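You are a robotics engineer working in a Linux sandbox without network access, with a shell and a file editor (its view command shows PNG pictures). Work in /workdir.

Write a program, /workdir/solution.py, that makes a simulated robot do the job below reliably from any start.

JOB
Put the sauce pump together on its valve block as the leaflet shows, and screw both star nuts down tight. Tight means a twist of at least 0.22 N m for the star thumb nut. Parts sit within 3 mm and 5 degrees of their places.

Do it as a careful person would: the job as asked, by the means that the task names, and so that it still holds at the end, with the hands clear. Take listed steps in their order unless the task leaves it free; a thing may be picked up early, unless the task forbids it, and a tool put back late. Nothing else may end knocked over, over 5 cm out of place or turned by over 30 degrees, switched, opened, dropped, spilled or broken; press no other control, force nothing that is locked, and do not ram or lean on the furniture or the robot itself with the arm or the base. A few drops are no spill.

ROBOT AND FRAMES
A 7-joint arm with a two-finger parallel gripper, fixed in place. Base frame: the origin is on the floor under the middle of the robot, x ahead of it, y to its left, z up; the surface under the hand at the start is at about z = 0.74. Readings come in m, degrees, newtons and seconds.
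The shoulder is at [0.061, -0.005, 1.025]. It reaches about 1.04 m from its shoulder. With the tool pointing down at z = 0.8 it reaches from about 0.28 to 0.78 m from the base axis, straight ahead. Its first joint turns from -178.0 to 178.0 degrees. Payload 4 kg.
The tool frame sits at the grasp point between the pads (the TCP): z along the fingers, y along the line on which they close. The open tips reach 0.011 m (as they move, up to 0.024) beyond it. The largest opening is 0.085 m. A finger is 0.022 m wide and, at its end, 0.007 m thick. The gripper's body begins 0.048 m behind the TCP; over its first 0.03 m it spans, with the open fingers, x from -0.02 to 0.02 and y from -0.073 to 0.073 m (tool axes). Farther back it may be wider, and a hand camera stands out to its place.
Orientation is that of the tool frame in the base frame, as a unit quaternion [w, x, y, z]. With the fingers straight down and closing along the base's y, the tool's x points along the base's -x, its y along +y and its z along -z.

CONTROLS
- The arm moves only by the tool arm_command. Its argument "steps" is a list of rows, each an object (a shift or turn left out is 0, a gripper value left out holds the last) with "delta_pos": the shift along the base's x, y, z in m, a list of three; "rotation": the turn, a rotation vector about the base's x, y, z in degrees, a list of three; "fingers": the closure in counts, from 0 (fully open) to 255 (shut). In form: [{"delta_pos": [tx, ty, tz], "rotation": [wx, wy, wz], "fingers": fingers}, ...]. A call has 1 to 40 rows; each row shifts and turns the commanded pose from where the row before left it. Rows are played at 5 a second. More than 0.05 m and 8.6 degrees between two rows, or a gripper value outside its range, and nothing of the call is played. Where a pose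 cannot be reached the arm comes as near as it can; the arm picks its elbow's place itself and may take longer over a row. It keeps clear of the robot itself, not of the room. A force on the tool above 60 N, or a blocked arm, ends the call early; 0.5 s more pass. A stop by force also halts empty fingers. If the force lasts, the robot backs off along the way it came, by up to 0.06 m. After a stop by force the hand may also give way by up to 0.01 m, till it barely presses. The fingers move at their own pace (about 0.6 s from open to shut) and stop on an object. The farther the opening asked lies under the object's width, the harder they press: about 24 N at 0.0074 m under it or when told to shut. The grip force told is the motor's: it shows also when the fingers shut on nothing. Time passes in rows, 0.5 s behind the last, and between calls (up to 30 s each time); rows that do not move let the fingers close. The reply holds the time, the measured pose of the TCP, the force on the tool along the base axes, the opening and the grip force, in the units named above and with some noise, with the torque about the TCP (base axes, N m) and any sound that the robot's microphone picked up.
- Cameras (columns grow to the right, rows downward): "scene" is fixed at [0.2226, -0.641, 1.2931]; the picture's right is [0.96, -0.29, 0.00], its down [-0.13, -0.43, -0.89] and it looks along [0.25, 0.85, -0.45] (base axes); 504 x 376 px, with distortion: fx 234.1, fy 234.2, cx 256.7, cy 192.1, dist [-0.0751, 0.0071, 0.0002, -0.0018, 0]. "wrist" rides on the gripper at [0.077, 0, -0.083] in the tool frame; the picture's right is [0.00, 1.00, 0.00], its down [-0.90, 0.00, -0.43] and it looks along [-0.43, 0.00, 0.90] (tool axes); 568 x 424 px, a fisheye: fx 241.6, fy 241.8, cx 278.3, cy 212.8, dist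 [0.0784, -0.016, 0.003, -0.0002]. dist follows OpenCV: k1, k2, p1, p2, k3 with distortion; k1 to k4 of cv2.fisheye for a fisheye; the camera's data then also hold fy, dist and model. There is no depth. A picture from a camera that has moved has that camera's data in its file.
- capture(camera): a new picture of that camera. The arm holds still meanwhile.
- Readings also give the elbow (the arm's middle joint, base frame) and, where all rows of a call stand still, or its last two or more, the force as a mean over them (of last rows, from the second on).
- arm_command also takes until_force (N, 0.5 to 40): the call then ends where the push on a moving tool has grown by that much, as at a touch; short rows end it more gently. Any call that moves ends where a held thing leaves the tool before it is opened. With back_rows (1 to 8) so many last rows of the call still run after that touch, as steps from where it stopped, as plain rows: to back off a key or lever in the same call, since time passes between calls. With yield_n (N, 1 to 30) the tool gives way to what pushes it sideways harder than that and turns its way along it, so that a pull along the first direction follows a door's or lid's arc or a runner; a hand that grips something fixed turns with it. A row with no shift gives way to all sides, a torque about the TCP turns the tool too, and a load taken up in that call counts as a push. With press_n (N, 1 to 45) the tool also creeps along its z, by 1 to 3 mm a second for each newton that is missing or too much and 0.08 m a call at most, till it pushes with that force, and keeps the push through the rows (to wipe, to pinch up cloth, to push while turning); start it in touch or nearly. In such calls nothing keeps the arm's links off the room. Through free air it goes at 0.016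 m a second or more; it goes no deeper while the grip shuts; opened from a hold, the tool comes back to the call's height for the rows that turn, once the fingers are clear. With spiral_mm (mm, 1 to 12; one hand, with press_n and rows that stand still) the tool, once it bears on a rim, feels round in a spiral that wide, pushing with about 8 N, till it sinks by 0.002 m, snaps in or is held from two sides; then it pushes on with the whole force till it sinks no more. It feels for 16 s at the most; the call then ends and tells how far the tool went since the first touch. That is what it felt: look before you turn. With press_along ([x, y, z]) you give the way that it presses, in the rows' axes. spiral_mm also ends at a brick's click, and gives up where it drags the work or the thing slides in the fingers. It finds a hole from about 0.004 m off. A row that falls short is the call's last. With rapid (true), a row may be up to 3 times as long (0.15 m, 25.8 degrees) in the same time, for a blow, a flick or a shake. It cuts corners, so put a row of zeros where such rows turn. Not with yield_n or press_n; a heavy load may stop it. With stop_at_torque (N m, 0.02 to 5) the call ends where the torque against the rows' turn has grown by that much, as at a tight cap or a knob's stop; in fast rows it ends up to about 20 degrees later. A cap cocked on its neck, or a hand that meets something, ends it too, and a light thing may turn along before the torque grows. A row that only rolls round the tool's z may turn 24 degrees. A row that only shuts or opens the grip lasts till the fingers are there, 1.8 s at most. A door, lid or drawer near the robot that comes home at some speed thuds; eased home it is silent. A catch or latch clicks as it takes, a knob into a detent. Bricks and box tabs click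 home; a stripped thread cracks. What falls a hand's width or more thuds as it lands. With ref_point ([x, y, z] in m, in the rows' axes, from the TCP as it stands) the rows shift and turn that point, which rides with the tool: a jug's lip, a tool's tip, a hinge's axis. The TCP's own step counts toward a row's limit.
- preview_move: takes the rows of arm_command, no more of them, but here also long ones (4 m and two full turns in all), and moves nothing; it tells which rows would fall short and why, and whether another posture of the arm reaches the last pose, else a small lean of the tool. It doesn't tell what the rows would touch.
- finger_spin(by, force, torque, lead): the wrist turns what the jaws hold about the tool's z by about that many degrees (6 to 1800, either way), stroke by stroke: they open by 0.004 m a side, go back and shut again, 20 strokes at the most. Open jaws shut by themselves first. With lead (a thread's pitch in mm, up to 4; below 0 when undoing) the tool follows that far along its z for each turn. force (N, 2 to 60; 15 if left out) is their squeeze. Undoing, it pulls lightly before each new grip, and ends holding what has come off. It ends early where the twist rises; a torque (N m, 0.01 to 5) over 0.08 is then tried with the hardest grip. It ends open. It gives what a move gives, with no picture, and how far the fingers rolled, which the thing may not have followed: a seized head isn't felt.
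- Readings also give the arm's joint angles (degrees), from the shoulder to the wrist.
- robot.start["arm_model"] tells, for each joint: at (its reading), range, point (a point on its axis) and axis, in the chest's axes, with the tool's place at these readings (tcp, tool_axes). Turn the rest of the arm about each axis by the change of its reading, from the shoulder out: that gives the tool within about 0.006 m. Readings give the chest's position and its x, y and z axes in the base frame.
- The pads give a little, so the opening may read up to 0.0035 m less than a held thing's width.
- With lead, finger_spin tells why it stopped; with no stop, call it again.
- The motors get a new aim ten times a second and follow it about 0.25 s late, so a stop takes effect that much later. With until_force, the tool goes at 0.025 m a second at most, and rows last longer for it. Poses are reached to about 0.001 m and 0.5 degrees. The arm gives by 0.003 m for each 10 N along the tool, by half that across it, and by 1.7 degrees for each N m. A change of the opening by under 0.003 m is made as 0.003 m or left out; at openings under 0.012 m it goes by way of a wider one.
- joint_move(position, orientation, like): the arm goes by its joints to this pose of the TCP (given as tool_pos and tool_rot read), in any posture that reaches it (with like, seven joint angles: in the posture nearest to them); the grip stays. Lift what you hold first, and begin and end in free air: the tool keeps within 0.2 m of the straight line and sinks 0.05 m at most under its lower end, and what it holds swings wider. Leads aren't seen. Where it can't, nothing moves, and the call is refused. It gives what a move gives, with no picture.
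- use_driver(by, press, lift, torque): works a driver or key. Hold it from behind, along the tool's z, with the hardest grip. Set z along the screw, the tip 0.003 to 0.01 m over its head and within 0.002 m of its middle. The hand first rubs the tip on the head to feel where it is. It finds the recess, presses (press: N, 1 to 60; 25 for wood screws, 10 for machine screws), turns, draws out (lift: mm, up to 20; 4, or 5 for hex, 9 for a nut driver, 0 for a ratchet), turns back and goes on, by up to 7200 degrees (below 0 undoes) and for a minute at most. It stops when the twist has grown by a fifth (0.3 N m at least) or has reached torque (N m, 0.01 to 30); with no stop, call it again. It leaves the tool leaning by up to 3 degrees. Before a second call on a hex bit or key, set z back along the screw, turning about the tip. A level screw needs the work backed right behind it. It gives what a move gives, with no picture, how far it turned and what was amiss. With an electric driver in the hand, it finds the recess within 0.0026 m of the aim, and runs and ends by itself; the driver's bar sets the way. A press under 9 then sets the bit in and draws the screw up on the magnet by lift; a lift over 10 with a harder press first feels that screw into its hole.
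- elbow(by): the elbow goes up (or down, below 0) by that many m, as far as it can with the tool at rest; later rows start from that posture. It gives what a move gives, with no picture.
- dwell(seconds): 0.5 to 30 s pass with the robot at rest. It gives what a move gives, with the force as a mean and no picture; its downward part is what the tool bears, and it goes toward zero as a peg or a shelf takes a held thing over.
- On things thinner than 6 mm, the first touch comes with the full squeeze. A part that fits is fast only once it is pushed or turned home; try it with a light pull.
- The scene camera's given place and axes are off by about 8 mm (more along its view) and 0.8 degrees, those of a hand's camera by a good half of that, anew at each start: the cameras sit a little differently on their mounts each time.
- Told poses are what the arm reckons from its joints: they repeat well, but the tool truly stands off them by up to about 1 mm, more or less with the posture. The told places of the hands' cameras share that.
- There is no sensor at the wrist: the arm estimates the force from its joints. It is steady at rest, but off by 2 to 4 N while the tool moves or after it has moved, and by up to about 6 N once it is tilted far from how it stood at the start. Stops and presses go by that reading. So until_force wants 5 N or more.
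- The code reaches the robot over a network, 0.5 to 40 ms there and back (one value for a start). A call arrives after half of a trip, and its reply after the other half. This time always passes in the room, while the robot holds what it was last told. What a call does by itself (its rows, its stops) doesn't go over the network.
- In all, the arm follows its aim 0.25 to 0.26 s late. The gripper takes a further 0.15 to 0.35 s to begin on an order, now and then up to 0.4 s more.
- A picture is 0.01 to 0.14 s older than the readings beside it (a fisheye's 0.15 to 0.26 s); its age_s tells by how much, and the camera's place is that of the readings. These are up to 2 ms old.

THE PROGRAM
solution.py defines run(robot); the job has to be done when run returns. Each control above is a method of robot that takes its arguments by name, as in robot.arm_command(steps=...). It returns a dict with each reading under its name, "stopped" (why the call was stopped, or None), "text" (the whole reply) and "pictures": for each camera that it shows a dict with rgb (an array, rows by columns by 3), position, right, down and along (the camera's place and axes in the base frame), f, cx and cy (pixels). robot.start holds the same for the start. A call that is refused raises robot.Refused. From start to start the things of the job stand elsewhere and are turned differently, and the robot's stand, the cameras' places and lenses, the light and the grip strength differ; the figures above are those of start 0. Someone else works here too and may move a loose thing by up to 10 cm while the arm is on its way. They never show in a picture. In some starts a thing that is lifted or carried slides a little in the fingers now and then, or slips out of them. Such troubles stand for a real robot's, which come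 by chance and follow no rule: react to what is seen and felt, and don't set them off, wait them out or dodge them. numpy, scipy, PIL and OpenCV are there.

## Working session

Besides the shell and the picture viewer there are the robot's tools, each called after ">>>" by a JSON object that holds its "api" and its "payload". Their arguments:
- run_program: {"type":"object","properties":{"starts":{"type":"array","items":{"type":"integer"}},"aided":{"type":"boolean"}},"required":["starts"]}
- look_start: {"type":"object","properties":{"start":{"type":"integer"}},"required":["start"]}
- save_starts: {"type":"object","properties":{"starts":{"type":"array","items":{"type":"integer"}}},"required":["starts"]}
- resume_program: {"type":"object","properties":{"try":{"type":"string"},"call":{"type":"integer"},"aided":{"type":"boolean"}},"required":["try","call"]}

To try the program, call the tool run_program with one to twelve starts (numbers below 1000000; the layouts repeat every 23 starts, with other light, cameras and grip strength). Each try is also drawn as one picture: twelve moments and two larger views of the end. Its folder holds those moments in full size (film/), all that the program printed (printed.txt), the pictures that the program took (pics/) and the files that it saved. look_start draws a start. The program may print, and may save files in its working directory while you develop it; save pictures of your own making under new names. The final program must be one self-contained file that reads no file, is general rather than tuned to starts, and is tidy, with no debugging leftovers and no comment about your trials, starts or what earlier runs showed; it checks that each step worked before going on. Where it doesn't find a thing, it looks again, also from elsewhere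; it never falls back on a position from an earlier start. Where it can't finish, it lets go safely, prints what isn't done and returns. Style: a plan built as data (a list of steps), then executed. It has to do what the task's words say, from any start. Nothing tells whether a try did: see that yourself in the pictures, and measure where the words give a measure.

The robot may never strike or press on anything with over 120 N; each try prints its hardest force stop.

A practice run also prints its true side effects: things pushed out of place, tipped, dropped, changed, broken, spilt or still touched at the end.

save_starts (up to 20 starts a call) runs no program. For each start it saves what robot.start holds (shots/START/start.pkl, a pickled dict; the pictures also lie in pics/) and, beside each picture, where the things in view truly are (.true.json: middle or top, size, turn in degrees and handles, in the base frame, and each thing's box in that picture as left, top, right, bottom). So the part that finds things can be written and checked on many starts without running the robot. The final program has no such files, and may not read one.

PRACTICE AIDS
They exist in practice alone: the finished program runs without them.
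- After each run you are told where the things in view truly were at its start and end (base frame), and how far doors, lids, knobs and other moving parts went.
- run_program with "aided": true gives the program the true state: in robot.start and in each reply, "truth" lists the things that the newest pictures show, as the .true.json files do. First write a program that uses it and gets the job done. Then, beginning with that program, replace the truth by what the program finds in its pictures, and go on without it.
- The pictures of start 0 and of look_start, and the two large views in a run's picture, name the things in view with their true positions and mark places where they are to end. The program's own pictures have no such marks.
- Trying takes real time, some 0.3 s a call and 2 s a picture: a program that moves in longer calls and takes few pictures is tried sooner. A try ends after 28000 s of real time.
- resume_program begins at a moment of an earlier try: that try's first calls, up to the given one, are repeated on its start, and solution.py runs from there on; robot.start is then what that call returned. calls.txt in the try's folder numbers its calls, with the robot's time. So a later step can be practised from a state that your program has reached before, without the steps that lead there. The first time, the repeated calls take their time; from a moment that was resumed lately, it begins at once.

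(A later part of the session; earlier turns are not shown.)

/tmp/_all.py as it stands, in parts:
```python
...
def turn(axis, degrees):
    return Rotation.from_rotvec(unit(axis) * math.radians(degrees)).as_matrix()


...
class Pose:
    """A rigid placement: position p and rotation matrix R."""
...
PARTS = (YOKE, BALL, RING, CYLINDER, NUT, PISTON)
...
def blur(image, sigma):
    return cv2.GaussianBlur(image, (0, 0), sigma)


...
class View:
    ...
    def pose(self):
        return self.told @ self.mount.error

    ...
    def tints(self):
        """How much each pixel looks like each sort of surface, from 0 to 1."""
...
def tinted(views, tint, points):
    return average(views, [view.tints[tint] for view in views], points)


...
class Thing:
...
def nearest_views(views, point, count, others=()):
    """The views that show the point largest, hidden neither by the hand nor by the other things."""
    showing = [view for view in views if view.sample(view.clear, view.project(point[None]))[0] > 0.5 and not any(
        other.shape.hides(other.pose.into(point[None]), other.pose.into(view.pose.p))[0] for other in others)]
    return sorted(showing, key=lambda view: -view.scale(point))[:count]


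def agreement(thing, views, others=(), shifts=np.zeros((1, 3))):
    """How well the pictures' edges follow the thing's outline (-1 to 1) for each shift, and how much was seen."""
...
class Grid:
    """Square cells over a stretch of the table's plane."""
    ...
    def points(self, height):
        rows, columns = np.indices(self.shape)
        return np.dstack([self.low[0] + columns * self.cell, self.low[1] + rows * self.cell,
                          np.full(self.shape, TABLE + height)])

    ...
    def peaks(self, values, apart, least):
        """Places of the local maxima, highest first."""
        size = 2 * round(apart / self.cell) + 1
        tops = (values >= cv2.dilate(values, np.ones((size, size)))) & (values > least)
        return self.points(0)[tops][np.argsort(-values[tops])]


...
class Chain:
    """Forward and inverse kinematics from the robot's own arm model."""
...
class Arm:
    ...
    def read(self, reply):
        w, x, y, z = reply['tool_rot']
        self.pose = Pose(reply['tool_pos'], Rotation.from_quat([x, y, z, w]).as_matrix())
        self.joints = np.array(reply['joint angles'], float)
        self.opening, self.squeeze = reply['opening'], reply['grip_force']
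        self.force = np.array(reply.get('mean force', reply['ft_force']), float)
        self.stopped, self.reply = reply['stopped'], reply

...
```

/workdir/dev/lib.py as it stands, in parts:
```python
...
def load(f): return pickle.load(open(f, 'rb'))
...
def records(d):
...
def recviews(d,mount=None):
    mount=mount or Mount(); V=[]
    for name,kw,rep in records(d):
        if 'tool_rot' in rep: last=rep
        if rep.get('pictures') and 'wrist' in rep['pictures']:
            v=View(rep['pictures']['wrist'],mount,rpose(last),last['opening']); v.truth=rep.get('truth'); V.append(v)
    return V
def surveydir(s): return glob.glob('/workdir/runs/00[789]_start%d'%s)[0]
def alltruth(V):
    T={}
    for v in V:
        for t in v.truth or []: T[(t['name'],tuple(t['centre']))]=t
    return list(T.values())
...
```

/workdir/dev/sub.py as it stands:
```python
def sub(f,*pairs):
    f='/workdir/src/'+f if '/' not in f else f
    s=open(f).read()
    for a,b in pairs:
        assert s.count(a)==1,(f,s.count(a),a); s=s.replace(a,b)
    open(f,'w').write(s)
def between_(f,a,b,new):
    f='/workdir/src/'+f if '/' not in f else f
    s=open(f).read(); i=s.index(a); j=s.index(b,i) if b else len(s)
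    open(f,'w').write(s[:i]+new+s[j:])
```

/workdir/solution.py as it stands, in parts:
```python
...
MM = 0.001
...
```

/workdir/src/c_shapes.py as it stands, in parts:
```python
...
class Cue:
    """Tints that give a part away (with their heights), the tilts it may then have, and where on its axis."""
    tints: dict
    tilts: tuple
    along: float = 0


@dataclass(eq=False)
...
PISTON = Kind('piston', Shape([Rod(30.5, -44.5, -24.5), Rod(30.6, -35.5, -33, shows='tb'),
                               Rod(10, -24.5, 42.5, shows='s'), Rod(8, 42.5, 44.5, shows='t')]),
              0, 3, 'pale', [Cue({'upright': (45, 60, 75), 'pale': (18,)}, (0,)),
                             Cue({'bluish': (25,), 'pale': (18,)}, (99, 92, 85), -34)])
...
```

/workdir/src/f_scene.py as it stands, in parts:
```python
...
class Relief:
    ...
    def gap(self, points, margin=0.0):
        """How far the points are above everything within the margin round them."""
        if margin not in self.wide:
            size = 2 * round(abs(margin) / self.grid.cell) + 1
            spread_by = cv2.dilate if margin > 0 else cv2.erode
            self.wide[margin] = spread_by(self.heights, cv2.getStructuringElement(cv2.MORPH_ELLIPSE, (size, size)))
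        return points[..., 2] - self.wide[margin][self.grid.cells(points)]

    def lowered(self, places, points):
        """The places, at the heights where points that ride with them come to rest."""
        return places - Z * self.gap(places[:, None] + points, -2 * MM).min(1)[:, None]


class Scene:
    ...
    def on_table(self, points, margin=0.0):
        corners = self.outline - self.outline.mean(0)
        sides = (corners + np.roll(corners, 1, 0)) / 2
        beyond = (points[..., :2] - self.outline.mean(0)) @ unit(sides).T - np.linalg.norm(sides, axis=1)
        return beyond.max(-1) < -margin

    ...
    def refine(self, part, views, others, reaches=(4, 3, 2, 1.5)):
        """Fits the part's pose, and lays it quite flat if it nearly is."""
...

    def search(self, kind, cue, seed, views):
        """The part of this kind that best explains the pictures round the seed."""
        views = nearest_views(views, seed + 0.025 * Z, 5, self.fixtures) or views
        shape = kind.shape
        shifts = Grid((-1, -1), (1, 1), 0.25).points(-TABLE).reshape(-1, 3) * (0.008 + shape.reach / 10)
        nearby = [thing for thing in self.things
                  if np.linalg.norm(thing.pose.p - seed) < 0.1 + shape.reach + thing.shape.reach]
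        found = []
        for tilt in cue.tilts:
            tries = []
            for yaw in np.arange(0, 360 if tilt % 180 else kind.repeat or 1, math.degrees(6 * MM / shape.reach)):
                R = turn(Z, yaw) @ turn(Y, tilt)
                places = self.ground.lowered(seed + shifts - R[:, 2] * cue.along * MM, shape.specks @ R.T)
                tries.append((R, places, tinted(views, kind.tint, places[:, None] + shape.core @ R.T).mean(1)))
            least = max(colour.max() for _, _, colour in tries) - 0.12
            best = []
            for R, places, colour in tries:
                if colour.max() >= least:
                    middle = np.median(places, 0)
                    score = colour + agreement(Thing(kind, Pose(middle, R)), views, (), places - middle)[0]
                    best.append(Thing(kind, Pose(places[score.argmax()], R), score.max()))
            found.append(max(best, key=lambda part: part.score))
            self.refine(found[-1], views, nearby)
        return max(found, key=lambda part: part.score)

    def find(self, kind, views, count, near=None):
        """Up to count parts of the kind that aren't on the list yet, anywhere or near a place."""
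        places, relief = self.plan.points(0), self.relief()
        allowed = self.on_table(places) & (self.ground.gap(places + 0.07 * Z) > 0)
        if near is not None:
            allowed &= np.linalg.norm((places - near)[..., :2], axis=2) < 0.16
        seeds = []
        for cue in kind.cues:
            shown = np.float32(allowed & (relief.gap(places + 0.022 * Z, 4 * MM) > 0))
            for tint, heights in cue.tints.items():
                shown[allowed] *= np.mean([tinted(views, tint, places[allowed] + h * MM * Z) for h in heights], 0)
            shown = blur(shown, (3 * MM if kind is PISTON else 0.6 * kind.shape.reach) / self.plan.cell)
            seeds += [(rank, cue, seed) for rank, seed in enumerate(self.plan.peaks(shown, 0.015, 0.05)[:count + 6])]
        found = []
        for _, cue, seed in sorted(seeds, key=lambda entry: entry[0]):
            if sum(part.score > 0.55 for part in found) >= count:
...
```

```bash
cd /workdir; cat src/g_arm.py dev/survey.py dev/wrap.py dev/lib.py dev/test_find.py dev/sub.py
```

```text
# ---------------------------------------------------------------- the arm

class Chain:
    """Forward and inverse kinematics from the robot's own arm model."""

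    def __init__(self, start):
        model = start['arm_model']
        chest, frame = np.array(start['chest position']), np.array(start['chest axes'])
        self.at, self.limits = np.array(model['at']), np.array(model['range'])
        self.points = chest + np.array(model['point']) @ frame
        self.axes = unit(np.array(model['axis']) @ frame)
        self.tool = Pose(chest + np.array(model['tcp']) @ frame,
                         Rotation.from_matrix((np.array(model['tool_axes']) @ frame).T).as_matrix())
        self.shoulder = np.array([*self.points[0, :2], self.points[1, 2]])
        self.upper = np.linalg.norm(self.points[3] - self.points[1])
        self.fore = np.linalg.norm(self.points[5] - self.points[3])
        self.hand = np.linalg.norm(self.tool.p - self.points[5])

    def forward(self, q):
        """Tool positions and rotations, joint points and joint axes for rows of joint angles."""
        R, t = np.tile(np.eye(3), (len(q), 1, 1)), np.zeros((len(q), 3))
        points, axes = [], []
        for j in range(7):
            points.append(R @ self.points[j] + t)
            axes.append(R @ self.axes[j])
            K = np.cross(np.eye(3), self.axes[j])
            a = np.radians(q[:, j] - self.at[j])[:, None, None]
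            R = R @ (np.eye(3) + np.sin(a) * K + (1 - np.cos(a)) * (K @ K))
            t = points[-1] - R @ self.points[j]
        return R @ self.tool.p + t, R @ self.tool.R, np.stack(points, 1), np.stack(axes, 1)

    def span(self, bend):
        return math.sqrt(self.upper**2 + self.fore**2 + 2 * self.upper * self.fore * math.cos(math.radians(bend)))

    def inverse(self, poses):
        """Elbow-up joint angles for the poses, and how many degrees each stays off the joint limits."""
        p, R = np.array([pose.p for pose in poses]), np.array([pose.R for pose in poses])
        wrist = p - self.hand * R[:, :, 2] - self.shoulder
        cosine = ((wrist * wrist).sum(1) - self.upper**2 - self.fore**2) / (2 * self.upper * self.fore)
        bend = np.arccos(np.clip(cosine, -1, 1))
        q = np.zeros((len(p), 7))
        q[:, 0] = np.arctan2(wrist[:, 1], wrist[:, 0])
        q[:, 1] = (np.arctan2(np.hypot(wrist[:, 0], wrist[:, 1]), wrist[:, 2])
                   - np.arctan2(self.fore * np.sin(bend), self.upper + self.fore * np.cos(bend)))
        q[:, 3] = bend
        _, straight, _, axes = self.forward(np.degrees(q))
        frame = np.stack([np.cross(axes[:, 4], axes[:, 5]), axes[:, 5], -axes[:, 4]], 2)
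        rest = frame.transpose(0, 2, 1) @ R @ straight.transpose(0, 2, 1) @ frame
        q[:, 4] = -np.arctan2(rest[:, 1, 2], rest[:, 0, 2])
        q[:, 5] = np.arccos(np.clip(rest[:, 2, 2], -1, 1))
        q[:, 6] = -np.arctan2(rest[:, 2, 1], -rest[:, 2, 0])
        q = np.degrees(q)
        room = np.minimum(q - self.limits[:, 0], self.limits[:, 1] - q)
        room[:, 3] = np.minimum(room[:, 3] + 4, q[:, 3] - 10)
        room[:, 5] = np.minimum(room[:, 5], q[:, 5] - 8)
        return q, room.min(1)

    def within_reach(self, pose):
        """The pose, drawn in or pushed out level until the arm can take it."""
        wrist = pose.p - self.hand * pose.axis - self.shoulder
        level = np.hypot(*wrist[:2])
        low, high = (math.sqrt(max(self.span(bend)**2 - wrist[2]**2, 0.01)) for bend in (142, 15))
        return pose.shifted(wrist * [1, 1, 0] * (np.clip(level, low, high) / level - 1))

    def outward(self, point):
        return unit((point - self.shoulder) * [1, 1, 0])


def between(a, b, shift=0.045, degrees=8.0):
    """Poses from a (left out) to b, in steps no longer than given."""
    twist = b.twist_from(a)
    n = max(1, math.ceil(np.linalg.norm(twist[:3]) / shift),
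            math.ceil(math.degrees(np.linalg.norm(twist[3:])) / degrees))
    return [a.nudged(twist * k / n) for k in range(1, n + 1)]


def pointing_down(side):
    """The tool's rotation with the fingers down and the camera towards `side` (a heading in degrees)."""
    return turn(Z, side) @ np.diag([1.0, -1.0, -1.0])


class Arm:
    """Sends moves and keeps the commanded pose (`aim`) and the newest readings."""

    WIDEST = 0.0853

    def __init__(self, robot):
        self.robot, self.chain = robot, Chain(robot.start)
        self.read(robot.start)
        self.aim = self.pose
        self.asked = self.opening

    def read(self, reply):
        w, x, y, z = reply['tool_rot']
        self.pose = Pose(reply['tool_pos'], Rotation.from_quat([x, y, z, w]).as_matrix())
        self.joints = np.array(reply['joint angles'], float)
        self.opening, self.squeeze = reply['opening'], reply['grip_force']
        self.force = np.array(reply.get('mean force', reply['ft_force']), float)
        self.stopped, self.reply = reply['stopped'], reply

    def call(self, control, **arguments):
        try:
            self.read(getattr(self.robot, control)(**arguments))
        except self.robot.Refused as refusal:
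            raise Trouble(f'{control} was refused: {refusal}')

    def counts(self, opening):
        self.asked = opening
        return int(np.clip(round(255 * (1 - opening / self.WIDEST)), 0, 255))

    def play(self, poses, opening=None, **options):
        """Runs through the poses, one row each; tells whether it got to the last."""
        for first in range(0, len(poses), 40):
            path = [self.aim] + poses[first:first + 40]
            twists = [b.twist_from(a) for a, b in zip(path, path[1:])]
            rows = [{'delta_pos': t[:3].round(6).tolist(), 'rotation': np.degrees(t[3:]).round(4).tolist()}
                    for t in twists]
            if opening is not None and first == 0:
                rows[0]['fingers'] = self.counts(opening)
            self.call('arm_command', steps=rows, **options)
            self.aim = path[-1]
            if self.stopped or self.lag() > 8 * MM:
                way = unit(path[-1].p - path[0].p)
                straight = self.stopped and "on the row's line" in self.stopped and 'until_force' in options
                self.aim = self.aim.shifted(way * (way @ (self.pose.p - self.aim.p))) if straight else self.pose
                return False
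        return True

    def lag(self):
        twist = self.pose.twist_from(self.aim)
        return np.linalg.norm(twist[:3]) + 0.1 * np.linalg.norm(twist[3:])

    def line(self, goal, shift=0.045, **options):
        return self.play(between(self.aim, goal, shift), **options)

    def rest(self, rows=1):
        self.play([self.aim] * rows)

    def grip(self, opening):
        self.play([self.aim], opening)

    def settle(self):
        """Takes out what is left between the commanded and the reached pose in free air."""
        goal = self.aim
        for _ in range(2):
            if self.lag() < 2.2 * MM:
                break
            self.rest()
            if self.lag() >= 2.2 * MM:
                self.aim = self.pose
                self.play(between(self.aim, goal) + [goal])

    def repose(self, goal):
        """Goes to the goal by the joints, into the elbow-up posture."""
        x, y, z, w = Rotation.from_matrix(goal.R).as_quat().tolist()
        self.call('joint_move', position=goal.p.tolist(), orientation=[w, x, y, z],
                  like=np.clip(self.chain.inverse([goal])[0][0], *self.chain.limits.T).tolist())
        self.aim = self.pose if self.stopped else goal
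        return not self.stopped

    def route(self, goal, level):
        """Rows up to the level, across at that level as the joints would go, and down to the goal."""
        ends = np.array([self.joints, self.chain.inverse([goal])[0][0]])
        share = np.linspace(0, 1, 61)[:, None]
        p, R, _, _ = self.chain.forward(ends[0] + share * (ends[1] - ends[0]))
        first, last = self.aim.twist_from(Pose(p[0], R[0])), goal.twist_from(Pose(p[-1], R[-1]))
        across = [Pose(*pair).nudged((1 - s) * first + s * last) for *pair, s in zip(p, R, share[:, 0])]
        heights = np.linspace(max(level, self.aim.p[2]), max(level, goal.p[2]), len(across))
        across = [Pose([*pose.p[:2], z], pose.R) for pose, z in zip(across, heights)]
        fine = between(self.aim, across[0], 0.01) + across + between(across[-1], goal, 0.01)
        fine = [self.aim] + [self.chain.within_reach(pose) for pose in fine[:-1]] + [goal]
        rows = [self.aim]
        for corner, beyond in zip(fine[1:], fine[2:] + [None]):
            bends = beyond is None or len(between(rows[-1], beyond)) > 1
            if bends or np.linalg.norm(np.cross(corner.p - rows[-1].p, unit(beyond.p - rows[-1].p))) > 3 * MM:
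                rows += between(rows[-1], corner)
        return rows[1:]

    def picture(self, mount):
        return View(self.robot.capture(camera='wrist')['pictures']['wrist'], mount, self.pose, self.opening)


def greens(view):
    r, g, b = view.smooth.transpose(2, 0, 1)
    return (g > 1.15 * r) & (g > 1.05 * b) & (g > 50)
def run(robot):
    arm = Arm(robot); mount = Mount(); ch = arm.chain
    views = [View(robot.start['pictures']['wrist'], mount, arm.pose, arm.opening)]
    stations = []
    for row, (radius, side, lean, pitch) in enumerate([(0.68, 90, 15, 20), (0.38, -90, 0, 30)]):
        for az in range(-120, 121, pitch):
            out = turn(Z, az) @ X
            stations.append((row, az, Pose([*(ch.shoulder + radius * out)[:2], 1.04], turn(np.cross(out, Z), lean) @ pointing_down(az + side)), radius))
    seen = np.zeros((0, 3)); row = 0; az = None
    while True:
        v = views[-1]
        px = np.argwhere(cv2.erode(greens(v).astype(np.uint8), np.ones((5, 5)))[::4, ::4])[:, ::-1] * 4
        seen = np.vstack([seen, v.onto(px, 0.74)])
        near = seen[np.linalg.norm(seen[:, :2], axis=1) < 1.1]; hull = cv2.convexHull((near[:, :2] * 1000).astype(np.float32))
        todo = [s for s in stations if cv2.pointPolygonTest(hull, tuple(float(c) * 1000 for c in s[2].p[:2]), True) > -60]
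        if not todo: break
        s = min(todo, key=lambda s: (s[0] != row, s[1] if az is None else abs(s[1] - az)))
        stations.remove(s); row, az = s[:2]
        ok = arm.play(arm.route(s[2], 1.04) + [s[2]] * 2)
        print(row, az, ok, arm.stopped, '%.1f' % (arm.lag() * 1000), arm.joints, ch.inverse([s[2]])[0][0].round(), arm.reply['time_s'])
        if not ok: arm.repose(s[2]); arm.rest()
        views.append(arm.picture(mount))


# ---- development wrapper (not part of the final program)
import pickle as _pickle, sys as _sys, time as _time, traceback as _tb
class _Recorder:
    def __init__(s, robot):
        s._r = robot; s.start = robot.start; s.Refused = robot.Refused; s._f = open('rec.pkl', 'wb'); s.n = 0; s.t0 = _time.time(); s.spent = {}
        s._save('start', {}, robot.start)
    def _save(s, name, kw, rep):
        rep = dict(rep)
        if rep.get('pictures'):
            rep['pictures'] = {k: {**v, 'rgb': cv2.imencode('.png', v['rgb'])[1]} for k, v in rep['pictures'].items() if k == 'wrist'}
        _pickle.dump((name, kw, rep), s._f); s._f.flush()
    def __getattr__(s, name):
        def call(**kw):
            t = _time.time(); s.n += 1
            try: rep = getattr(s._r, name)(**kw)
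            except s.Refused as e:
                s._save(name, kw, {'refused': str(e)}); raise
            s.spent[name] = s.spent.get(name, 0) + _time.time() - t
            s._save(name, kw, rep); return rep
        return call
_run = run
def run(robot):
    global REC
    out = _sys.stdout; _sys.stdout = open('log.txt', 'w', buffering=1)
    np.set_printoptions(suppress=True, precision=4, linewidth=200)
    REC = _Recorder(robot)
    try: _run(REC)
    except Exception:
        print(_tb.format_exc()); print('CRASH', _tb.format_exc()[-300:], file=out)
    print('real %.0f cpu %.0f' % (_time.time() - REC.t0, _time.process_time()), {k: round(v) for k, v in REC.spent.items()}, 't0 %.0f' % REC.t0)
    _sys.stdout.close(); _sys.stdout = out
import glob, pickle, sys, os, time, json
_src = ''.join(open(f).read() for f in sorted(glob.glob('/workdir/src/*.py')))
open('/tmp/_all.py','w').write(_src)
exec(compile(_src, '/tmp/_all.py', 'exec'))
np.set_printoptions(suppress=True, precision=4, linewidth=200)
def load(f): return pickle.load(open(f, 'rb'))
def montage(ims, out, cols=2, scale=1.0):
    ims=[cv2.resize(i,None,fx=scale,fy=scale,interpolation=cv2.INTER_CUBIC) if scale!=1 else i for i in ims]
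    h=max(i.shape[0] for i in ims); w=max(i.shape[1] for i in ims)
    rows=(len(ims)+cols-1)//cols
    M=np.zeros((rows*h,cols*w,3),np.uint8)
    for k,i in enumerate(ims): M[(k//cols)*h:(k//cols)*h+i.shape[0],(k%cols)*w:(k%cols)*w+i.shape[1]]=i
    cv2.imwrite(out,M[:,:,::-1])
def records(d):
    out=[]
    with open(d+'/rec.pkl','rb') as f:
        while True:
            try: r=pickle.load(f)
            except Exception: break
            for p in (r[2].get('pictures') or {}).values():
                if p['rgb'].ndim<3: p['rgb']=cv2.imdecode(p['rgb'],cv2.IMREAD_UNCHANGED)
            out.append(r)
    return out
def rpose(rep):
    w,x,y,z=rep['tool_rot']; return Pose(rep['tool_pos'],Rotation.from_quat([x,y,z,w]).as_matrix())
def recviews(d,mount=None):
    mount=mount or Mount(); V=[]
    for name,kw,rep in records(d):
        if 'tool_rot' in rep: last=rep
        if rep.get('pictures') and 'wrist' in rep['pictures']:
            v=View(rep['pictures']['wrist'],mount,rpose(last),last['opening']); v.truth=rep.get('truth'); V.append(v)
    return V
def surveydir(s): return glob.glob('/workdir/runs/00[789]_start%d'%s)[0]
def alltruth(V):
    T={}
    for v in V:
        for t in v.truth or []: T[(t['name'],tuple(t['centre']))]=t
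    return list(T.values())
def draw(v,things,scale=2,crop=None,color=(255,0,255)):
    im=cv2.resize(v.rgb,None,fx=scale,fy=scale,interpolation=cv2.INTER_CUBIC)
    for t in things:
        for p in visible_edges(t,v,things)[1]: cv2.circle(im,tuple(np.round(((p+.5)*scale-.5)*8).astype(int)),6,color,-1,cv2.LINE_AA,3)
    if crop is not None:
        c=v.project(np.array(crop[0],float)); r=crop[1]
        x,y=[int(np.clip(c[k]-r[k],0,v.size[k]-2*r[k])*scale) for k in (0,1)]
        im=im[y:y+int(2*r[1]*scale),x:x+int(2*r[0]*scale)]
    return im
KINDS={k.name:k for k in (BLOCK,SEAL_BOARD,PISTON_BOARD,LEAFLET)+PARTS}
def cached_scene(s,parts=True):
    V=recviews(surveydir(s)); e,o,T=load('/workdir/dev/scenes/%d.pkl'%s); m=V[0].mount; m.error=Pose(*e)
    sc=Scene.__new__(Scene); sc.mount=m; sc.outline=o; T=[Thing(KINDS[n],Pose(p,R)) for n,p,R in T]
    low,high=o.min(0),o.max(0); sc.plan,sc.fine=Grid(low-.03,high+.03,4*MM),Grid(low-.3,high+.3,2*MM)
    sc.block,sc.fixtures,sc.parts=T[0],T[:4],T[4:] if parts else []; sc.ground=Relief(sc.fine,sc.fixtures)
    return sc,V
exec(open('/workdir/dev/lib.py').read())
cv2.setNumThreads(1)
for s in map(int,sys.argv[1:]):
    t0=time.time()
    V=recviews(surveydir(s)); m=V[0].mount; T=alltruth(V)
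    sc=Scene(V,m); t1=time.time(); line=''
    L=[t for t in T if t['name']=='leaflet']
    le=min([np.linalg.norm(t['centre'][:2]-sc.fixtures[3].pose.p[:2]) for t in L]+[9])*1000
    bad=''
    for kind in PARTS:
        F=sc.find(kind,V,kind.count); sc.parts+=F
        tt=[t for t in T if t['name']==kind.name]; E=[]
        for f in F:
            t=min(tt,key=lambda t:np.linalg.norm(t['centre']-f.pose.p)); e=(f.pose.p-t['centre'])*1000; dt=angle(f.pose.axis,Z)-t['tilt']
            E.append(np.linalg.norm(e))
            if E[-1]>4 or (abs(dt)>4 and kind is not BALL): bad+='\n     %s at %s err %s tilt %.0f vs %d score %.2f'%(kind.name,f.pose.p.round(3),e.round(1),angle(f.pose.axis,Z),t['tilt'],f.score)
        if len(F)<kind.count: bad+='\n     MISSING '+kind.name
        line+=' %s %.2f'%(kind.name.split()[-1][:3],min([f.score for f in F]+[9]))
    print(s,'leaf %.2f %.0fmm'%(sc.fixtures[3].score,le),line,'%.0f+%.0fs'%(t1-t0,time.time()-t1),bad,flush=True)
    pickle.dump(((m.error.p,m.error.R),sc.outline,[(t.kind.name,t.pose.p,t.pose.R) for t in sc.things]),open('/workdir/dev/scenes/%d.pkl'%s,'wb'))
def sub(f,*pairs):
    f='/workdir/src/'+f if '/' not in f else f
    s=open(f).read()
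    for a,b in pairs:
        assert s.count(a)==1,(f,s.count(a),a); s=s.replace(a,b)
    open(f,'w').write(s)
def between_(f,a,b,new):
    f='/workdir/src/'+f if '/' not in f else f
    s=open(f).read(); i=s.index(a); j=s.index(b,i) if b else len(s)
    open(f,'w').write(s[:i]+new+s[j:])
```

```bash
cd /workdir; ls; ls view | head -50; ls runs; cat runs/006_start0/calls.txt | cut -c1-220 | head -120
```

```text
dev
pics
runs
shots
solution.py
src
start0
view
a.png
b.png
m0.png
m1.png
m2.png
m3.png
s23.png
s43.png
003_start0
004_start15
005_start0
006_start0
007_start23
007_start24
007_start30
007_start43
008_start25
008_start26
008_start27
008_start28
008_start29
008_start31
008_start32
008_start33
008_start34
008_start35
008_start36
008_start37
009_start38
009_start39
009_start40
009_start41
009_start42
009_start44
009_start45
1 1.3 s arm_command
2 4.7 s joint_move
3 6.6 s arm_command
4 8.7 s arm_command
5 9.8 s arm_command
6 10.7 s arm_command
7 12.2 s arm_command
8 14.5 s joint_move
9 15.6 s arm_command
10 17.4 s arm_command
11 19.3 s arm_command
12 20.4 s arm_command
13 21.7 s arm_command
14 21.7 s capture
15 22.8 s arm_command
16 35.9 s joint_move
17 37.4 s arm_command
18 37.4 s capture
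19 41.4 s arm_command
20 42.5 s arm_command
21 43.5 s arm_command
22 45.1 s arm_command
23 46.2 s arm_command
24 46.2 s capture
25 47.4 s arm_command
26 56.8 s joint_move
27 57.9 s arm_command
28 59.6 s arm_command
29 61.4 s arm_command
30 62.5 s arm_command
31 63.7 s arm_command
32 64.6 s arm_command
33 65.7 s arm_command
34 65.7 s capture
35 66.8 s arm_command
36 76.3 s joint_move
37 77.8 s arm_command
38 77.8 s capture
39 81.4 s arm_command
40 82.5 s arm_command
41 83.4 s arm_command
42 83.4 s capture
43 84.5 s arm_command
44 85.6 s arm_command
45 85.6 s capture
46 86.8 s arm_command
47 98.6 s joint_move
48 99.7 s arm_command
49 101.2 s arm_command
50 103.3 s arm_command
51 104.4 s arm_command
52 105.7 s arm_command
53 105.8 s capture
54 106.8 s arm_command
55 118.7 s joint_move
56 120.0 s arm_command
57 120.0 s capture
58 123.2 s arm_command
59 124.3 s arm_command
60 127.4 s arm_command
61 128.5 s arm_command
62 129.6 s arm_command
63 130.9 s arm_command
64 130.9 s capture
65 131.7 s arm_command
66 142.7 s joint_move
67 143.8 s arm_command
68 145.1 s arm_command
69 147.1 s arm_command
70 148.2 s arm_command
71 149.3 s arm_command
72 149.3 s capture
73 150.2 s arm_command
74 161.3 s joint_move
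75 161.3 s capture
76 166.8 s arm_command
77 167.9 s arm_command
78 169.2 s arm_command
79 170.3 s arm_command
80 172.1 s arm_command
81 173.2 s arm_command
82 174.9 s arm_command
83 176.0 s arm_command
84 176.0 s capture
85 177.7 s arm_command
86 178.9 s arm_command
87 178.9 s capture
88 189.8 s joint_move
89 190.9 s arm_command
90 192.6 s arm_command
91 194.3 s arm_command
92 196.1 s arm_command
93 197.4 s arm_command
94 197.4 s capture
95 198.3 s arm_command
96 201.0 s joint_move
97 202.1 s arm_command
98 202.1 s capture
99 207.4 s arm_command
100 208.6 s arm_command
101 210.2 s arm_command
102 211.3 s arm_command
103 212.4 s arm_command
104 213.7 s arm_command
105 213.7 s capture
106 222.2 s joint_move
107 223.3 s arm_command
108 225.0 s arm_command
109 226.9 s arm_command
110 228.5 s arm_command
111 230.0 s arm_command
112 230.0 s capture
113 230.9 s arm_command
114 237.4 s joint_move
115 238.5 s arm_command
116 238.5 s capture
117 241.5 s arm_command
118 242.6 s arm_command
119 305.3 s finger_spin
120 365.5 s finger_spin
```

View /workdir/start0/pics/000_scene.png

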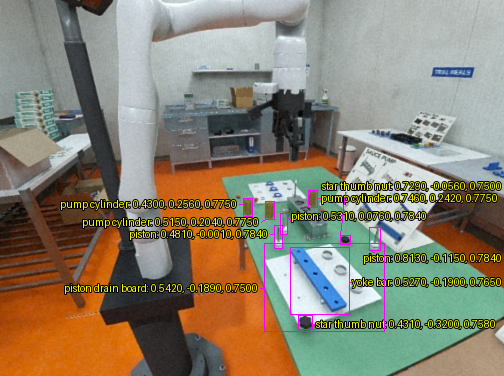

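View /workdir/start0/pics/000_wrist.png

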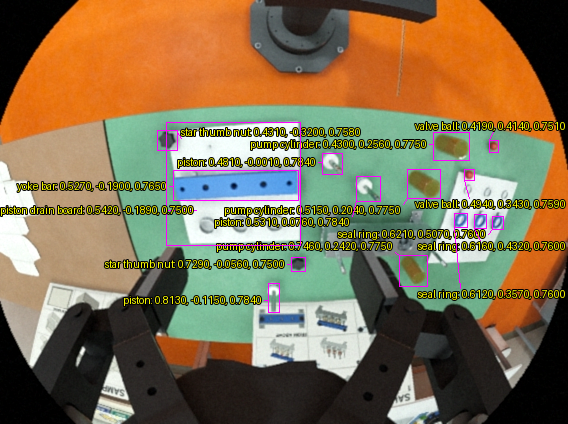

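```bash
cd /workdir; python3 - <<'E'
exec(open('/workdir/dev/lib.py').read())
s=load('shots/0/start.pkl')
print(s.keys()); print(s['arm_model']); print(s['text'][:1500])
ch=Chain(s); print(ch.shoulder,ch.upper,ch.fore,ch.hand)
E
```

```text
dict_keys(['stopped', 'text', 'time_s', 'tool_pos', 'tool_rot', 'ft_force', 'wrist_torque', 'opening', 'grip_force', 'joint angles', 'elbow', 'chest position', 'chest axes', 'pictures', 'arm_model'])
{'at': [8.44, 12.66, 32.62, 78.15, -6.76, 91.16, -156.55], 'range': [[-175.0, 175.0], [-126.0, 126.0], [-175.0, 175.0], [2.0, 145.0], [-175.0, 175.0], [-117.0, 117.0], [-175.0, 175.0]], 'point': [[0.06, 0.0, -0.1284], [0.0608, -0.0053, 0.0], [0.1073, -0.0049, 0.2053], [0.1555, 0.0077, 0.4098], [0.3492, -0.0693, 0.4131], [0.4465, -0.1112, 0.4152], [0.4465, -0.1111, 0.2477]], 'axis': [[0.0, 0.0, 1.0], [-0.1468, 0.9892, 0.0], [-0.2168, -0.0322, -0.9757], [0.3967, 0.9103, -0.1182], [-0.9175, 0.3972, -0.0196], [0.3973, 0.9177, -0.0004], [0.0007, 0.0002, 1.0]], 'slides': [False, False, False, False, False, False, False], 'tcp': [0.4464, -0.1111, 0.1057], 'tool_axes': [[-1.0, -0.0007, 0.0007], [-0.0007, 1.0, -0.0002], [-0.0007, -0.0002, -1.0]]}
time_s: 0.0
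tool_pos: [0.4464, -0.1111, 1.1306]
tool_rot: [0.0, 0.0, 1.0, 0.0]
ft_force: [0.0, 0.0, 0.0]
wrist_torque: [0.0, 0.0, 0.0]
opening: 0.0853
grip_force: 0.2
joint angles: [8.4, 12.7, 32.6, 78.2, -6.8, 91.2, -156.5]
elbow: [0.155, 0.0079, 1.4352]
chest position: [-0.0001, -0.0, 1.025]
chest axes: [[1.0, 0.0, 0.0], [0.0, 1.0, 0.0], [0.0, 0.0, 1.0]]
[0.0599 0.     1.025 ] 0.4208005822239318 0.3144000159033075 0.30950003231017614
```

```bash
cd /workdir; python3 - <<'E'
exec(open('/workdir/dev/lib.py').read())
for s in range(23,46):
    V=recviews(surveydir(s)); T=alltruth(V)
    ch=Chain(records(surveydir(s))[0][2])
    out=[]
    for t in T:
        if t['name'] in [k.name for k in PARTS] and (t['tilt']>2 and t['name']!='valve ball'):
            out.append('%s tilt %d z%.0f r%.2f'%(t['name'].split()[-1],t['tilt'],(t['centre'][2]-.74)*1000,np.hypot(*(t['centre']-ch.shoulder)[:2])))
    print(s,s%23,'; '.join(out))
print(T[0])
E
```

```text
23 0 
24 1 
25 2 bar tilt 10 z25 r0.57
26 3 bar tilt 7 z22 r0.56
27 4 piston tilt 99 z11 r0.37; bar tilt 10 z11 r0.57
28 5 bar tilt 11 z12 r0.50
29 6 piston tilt 99 z11 r0.48; bar tilt 4 z23 r0.56
30 7 cylinder tilt 90 z20 r0.58; cylinder tilt 13 z39 r0.57; cylinder tilt 90 z19 r0.76
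31 8 bar tilt 10 z22 r0.40
32 9 bar tilt 6 z19 r0.65
33 10 bar tilt 4 z24 r0.57
34 11 cylinder tilt 90 z20 r0.72; piston tilt 99 z11 r0.66
35 12 cylinder tilt 90 z19 r0.78; piston tilt 86 z18 r0.44; nut tilt 90 z15 r0.64
36 13 bar tilt 9 z13 r0.75
37 14 bar tilt 5 z18 r0.74
38 15 piston tilt 99 z11 r0.73; bar tilt 5 z18 r0.64
39 16 cylinder tilt 90 z19 r0.80
40 17 cylinder tilt 90 z19 r0.51; bar tilt 9 z25 r0.62
41 18 
42 19 bar tilt 13 z20 r0.32
43 20 
44 21 bar tilt 4 z23 r0.70
45 22 nut tilt 90 z15 r0.50
{'name': 'valve ball', 'centre': [0.502, 0.356, 0.751], 'size': [0.022, 0.022, 0.022], 'yaw': -135.0, 'tilt': 0, 'foot_top_z': [0.74, 0.762]}
```

```bash
cd /workdir; python3 - <<'E'
exec(open('/workdir/dev/sub.py').read())
between_('f_scene.py','    def search(self',None,'''    def search(self, kind, cue, seed, views):
        """The part of this kind that best explains the pictures round the seed."""
        shape = kind.shape
        shifts = Grid((-1, -1), (1, 1), 0.25).points(-TABLE).reshape(-1, 3) * (0.008 + shape.reach / 10)
        nearby = [thing for thing in self.things
                  if np.linalg.norm(thing.pose.p - seed) < 0.1 + shape.reach + thing.shape.reach]
        found = []
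        for tilt in cue.tilts:
            tries = []
            for yaw in np.arange(0, 360 if tilt % 180 else kind.repeat or 1, math.degrees(6 * MM / shape.reach)):
                R = turn(Z, yaw) @ turn(Y, tilt)
                places = self.ground.lowered(seed + shifts - R[:, 2] * cue.along * MM, shape.specks @ R.T)
                tries.append((R, places, tinted(views, kind.tint, places[:, None] + shape.core @ R.T).mean(1)))
            least = max(colour.max() for _, _, colour in tries) - 0.12
            best = []
            for R, places, colour in tries:
                if colour.max() >= least:
                    middle = np.median(places, 0)
                    score = colour + agreement(Thing(kind, Pose(middle, R)), views, (), places - middle)[0]
                    best.append(Thing(kind, Pose(places[score.argmax()], R), score.max()))
            found.append(max(best, key=lambda part: part.score))
            self.refine(found[-1], views, nearby)
        return max(found, key=lambda part: part.score)

    def find(self, kind, views, count, near=None):
        """Up to count parts of the kind that aren't on the list yet, anywhere or near a place."""
        places, relief = self.plan.points(0), self.relief()
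        allowed = self.on_table(places) & (self.ground.gap(places + 0.07 * Z) > 0)
        allowed &= np.linalg.norm(places[..., :2], axis=2) < 1.05
        if near is not None:
            allowed &= np.linalg.norm((places - near)[..., :2], axis=2) < 0.16
        seeds = []
        for cue in kind.cues:
            shown = np.float32(allowed & (relief.gap(places + 0.022 * Z, 4 * MM) > 0))
            for tint, heights in cue.tints.items():
                shown[allowed] *= np.mean([tinted(views, tint, places[allowed] + h * MM * Z) for h in heights], 0)
            shown = blur(shown, (3 * MM if kind is PISTON else 0.6 * kind.shape.reach) / self.plan.cell)
            seeds += [(rank, cue, seed) for rank, seed in enumerate(self.plan.peaks(shown, 0.015, 0.05)[:cue.tries])]
        found = []
        for _, cue, seed in sorted(seeds, key=lambda entry: entry[0] / entry[1].tries):
            if sum(part.score > 0.6 for part in found) >= count:
                break
            showing = nearest_views(views, seed + 0.025 * Z, 5, self.fixtures)
            if len(showing) < min(2, len(views)):
                continue
            part = self.search(kind, cue, seed, showing)
            if part.score > 0.3 and (relief.gap(part.pose.out(part.shape.core)) < -MM).mean() < 0.4:
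                twins = [other for other in found if np.linalg.norm(other.pose.p - part.pose.p) < 0.02]
                found = [other for other in found if other not in twins]
                found.append(max(twins + [part], key=lambda part: part.score))
        return sorted(found, key=lambda part: -part.score)[:count]
''')
sub('c_shapes.py',("    along: float = 0\n","    along: float = 0\n    tries: int = 8\n"),("'pale': (18,)}, (0,)),","'pale': (18,)}, (0,), tries=40),"))
E
(OMP_NUM_THREADS=1 python3 dev/test_find.py $(seq 23 34) > /tmp/a.txt 2>&1 &  OMP_NUM_THREADS=1 python3 dev/test_find.py $(seq 35 45) > /tmp/b.txt 2>&1; wait); cat /tmp/a.txt /tmp/b.txt
```

```text
23 leaf 0.95 0mm  bar 0.89 bal 0.79 rin 0.73 cyl 0.72 nut 0.70 pis 0.71 4+6s 
24 leaf 0.97 1mm  bar 0.88 bal 0.85 rin 0.84 cyl 0.74 nut 0.69 pis 0.49 7+15s 
25 leaf 0.95 1mm  bar 0.87 bal 0.82 rin 0.78 cyl 0.71 nut 0.68 pis 0.74 4+6s 
26 leaf 0.96 1mm  bar 0.87 bal 0.85 rin 0.80 cyl 0.74 nut 0.57 pis 0.75 5+6s 
27 leaf 0.96 1mm  bar 0.91 bal 0.86 rin 0.78 cyl 0.70 nut 0.74 pis 0.57 4+14s 
28 leaf 0.95 1mm  bar 0.90 bal 0.87 rin 0.84 cyl 0.69 nut 0.69 pis 0.75 4+6s 
29 leaf 0.95 1mm  bar 0.90 bal 0.80 rin 0.80 cyl 0.72 nut 0.69 pis 0.53 4+13s 
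30 leaf 0.96 2mm  bar 0.91 bal 0.85 rin 0.81 cyl 0.41 nut 0.61 pis 0.68 4+6s 
31 leaf 0.95 1mm  bar 0.87 bal 0.78 rin 0.85 cyl 0.75 nut 0.68 pis 0.58 4+12s 
32 leaf 0.96 1mm  bar 0.88 bal 0.85 rin 0.85 cyl 0.73 nut 0.70 pis 0.59 6+13s 
33 leaf 0.95 2mm  bar 0.89 bal 0.87 rin 0.81 cyl 0.74 nut 0.70 pis 0.53 4+12s 
34 leaf 0.92 0mm  bar 0.90 bal 0.83 rin 0.79 cyl 0.70 nut 0.68 pis 0.65 4+5s 
35 leaf 0.97 2mm  bar 0.90 bal 0.88 rin 0.82 cyl 0.73 nut 0.36 pis 0.51 5+16s 
     star thumb nut at [ 0.574 -0.391  0.75 ] err [-0.3 -2.5 -5. ] tilt 0 vs 90 score 0.36
36 leaf 0.96 2mm  bar 0.90 bal 0.87 rin 0.83 cyl 0.69 nut 0.66 pis 0.54 7+16s 
37 leaf 0.97 1mm  bar 0.88 bal 0.85 rin 0.83 cyl 0.67 nut 0.72 pis 0.69 7+7s 
38 leaf 0.92 4mm  bar 0.87 bal 0.85 rin 0.83 cyl 0.67 nut 0.65 pis 0.57 4+13s 
     piston at [ 0.759 -0.237  0.755] err [ 2.7 -1.5  3.7] tilt 92 vs 99 score 0.58
39 leaf 0.94 1mm  bar 0.92 bal 0.88 rin 0.81 cyl 0.68 nut 0.69 pis 0.60 5+5s 
40 leaf 0.97 2mm  bar 0.88 bal 0.85 rin 0.81 cyl 0.76 nut 0.72 pis 0.60 4+4s 
41 leaf 0.97 2mm  bar 0.89 bal 0.89 rin 0.82 cyl 0.75 nut 0.70 pis 0.69 4+5s 
42 leaf 0.95 3mm  bar 0.87 bal 0.82 rin 0.81 cyl 0.73 nut 0.70 pis 0.51 4+12s 
43 leaf 0.96 1mm  bar 0.92 bal 0.60 rin 0.78 cyl 0.74 nut 0.65 pis 0.65 3+5s 
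44 leaf 0.97 1mm  bar 0.87 bal 0.87 rin 0.82 cyl 0.73 nut 0.60 pis 0.55 4+14s 
45 leaf 0.97 1mm  bar 0.89 bal 0.82 rin 0.82 cyl 0.66 nut 0.39 pis 0.49 4+13s 
```

```bash
cd /workdir; ls runs/006_start0 runs/006_start0/pics pics | head -120; cat runs/006_start0/printed.txt | cut -c1-250 | tail -30
```

```text
pics:

runs/006_start0:
calls.txt
e0.pkl
e1.pkl
e10.pkl
e11.pkl
e12.pkl
e13.pkl
e14.pkl
e15.pkl
e16.pkl
e17.pkl
e18.pkl
e19.pkl
e2.pkl
e20.pkl
e3.pkl
e4.pkl
e5.pkl
e6.pkl
e7.pkl
e8.pkl
e9.pkl
film
film.png
log.txt
pics
printed.txt
solution.py

runs/006_start0/pics:
000_scene.json
000_scene.png
000_wrist.json
000_wrist.png
017_wrist.json
017_wrist.png
023_wrist.json
023_wrist.png
030_wrist.json
030_wrist.png
043_wrist.json
043_wrist.png
048_wrist.json
048_wrist.png
053_wrist.json
053_wrist.png
056_wrist.json
056_wrist.png
067_wrist.json
067_wrist.png
072_wrist.json
072_wrist.png
080_wrist.json
080_wrist.png
089_wrist.json
089_wrist.png
093_wrist.json
093_wrist.png
103_wrist.json
103_wrist.png
106_wrist.json
106_wrist.png
114_wrist.json
114_wrist.png
119_wrist.json
119_wrist.png
127_wrist.json
127_wrist.png
135_wrist.json
135_wrist.png
140_wrist.json
140_wrist.png
151_wrist.json
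151_wrist.png
153_wrist.json
153_wrist.png
```

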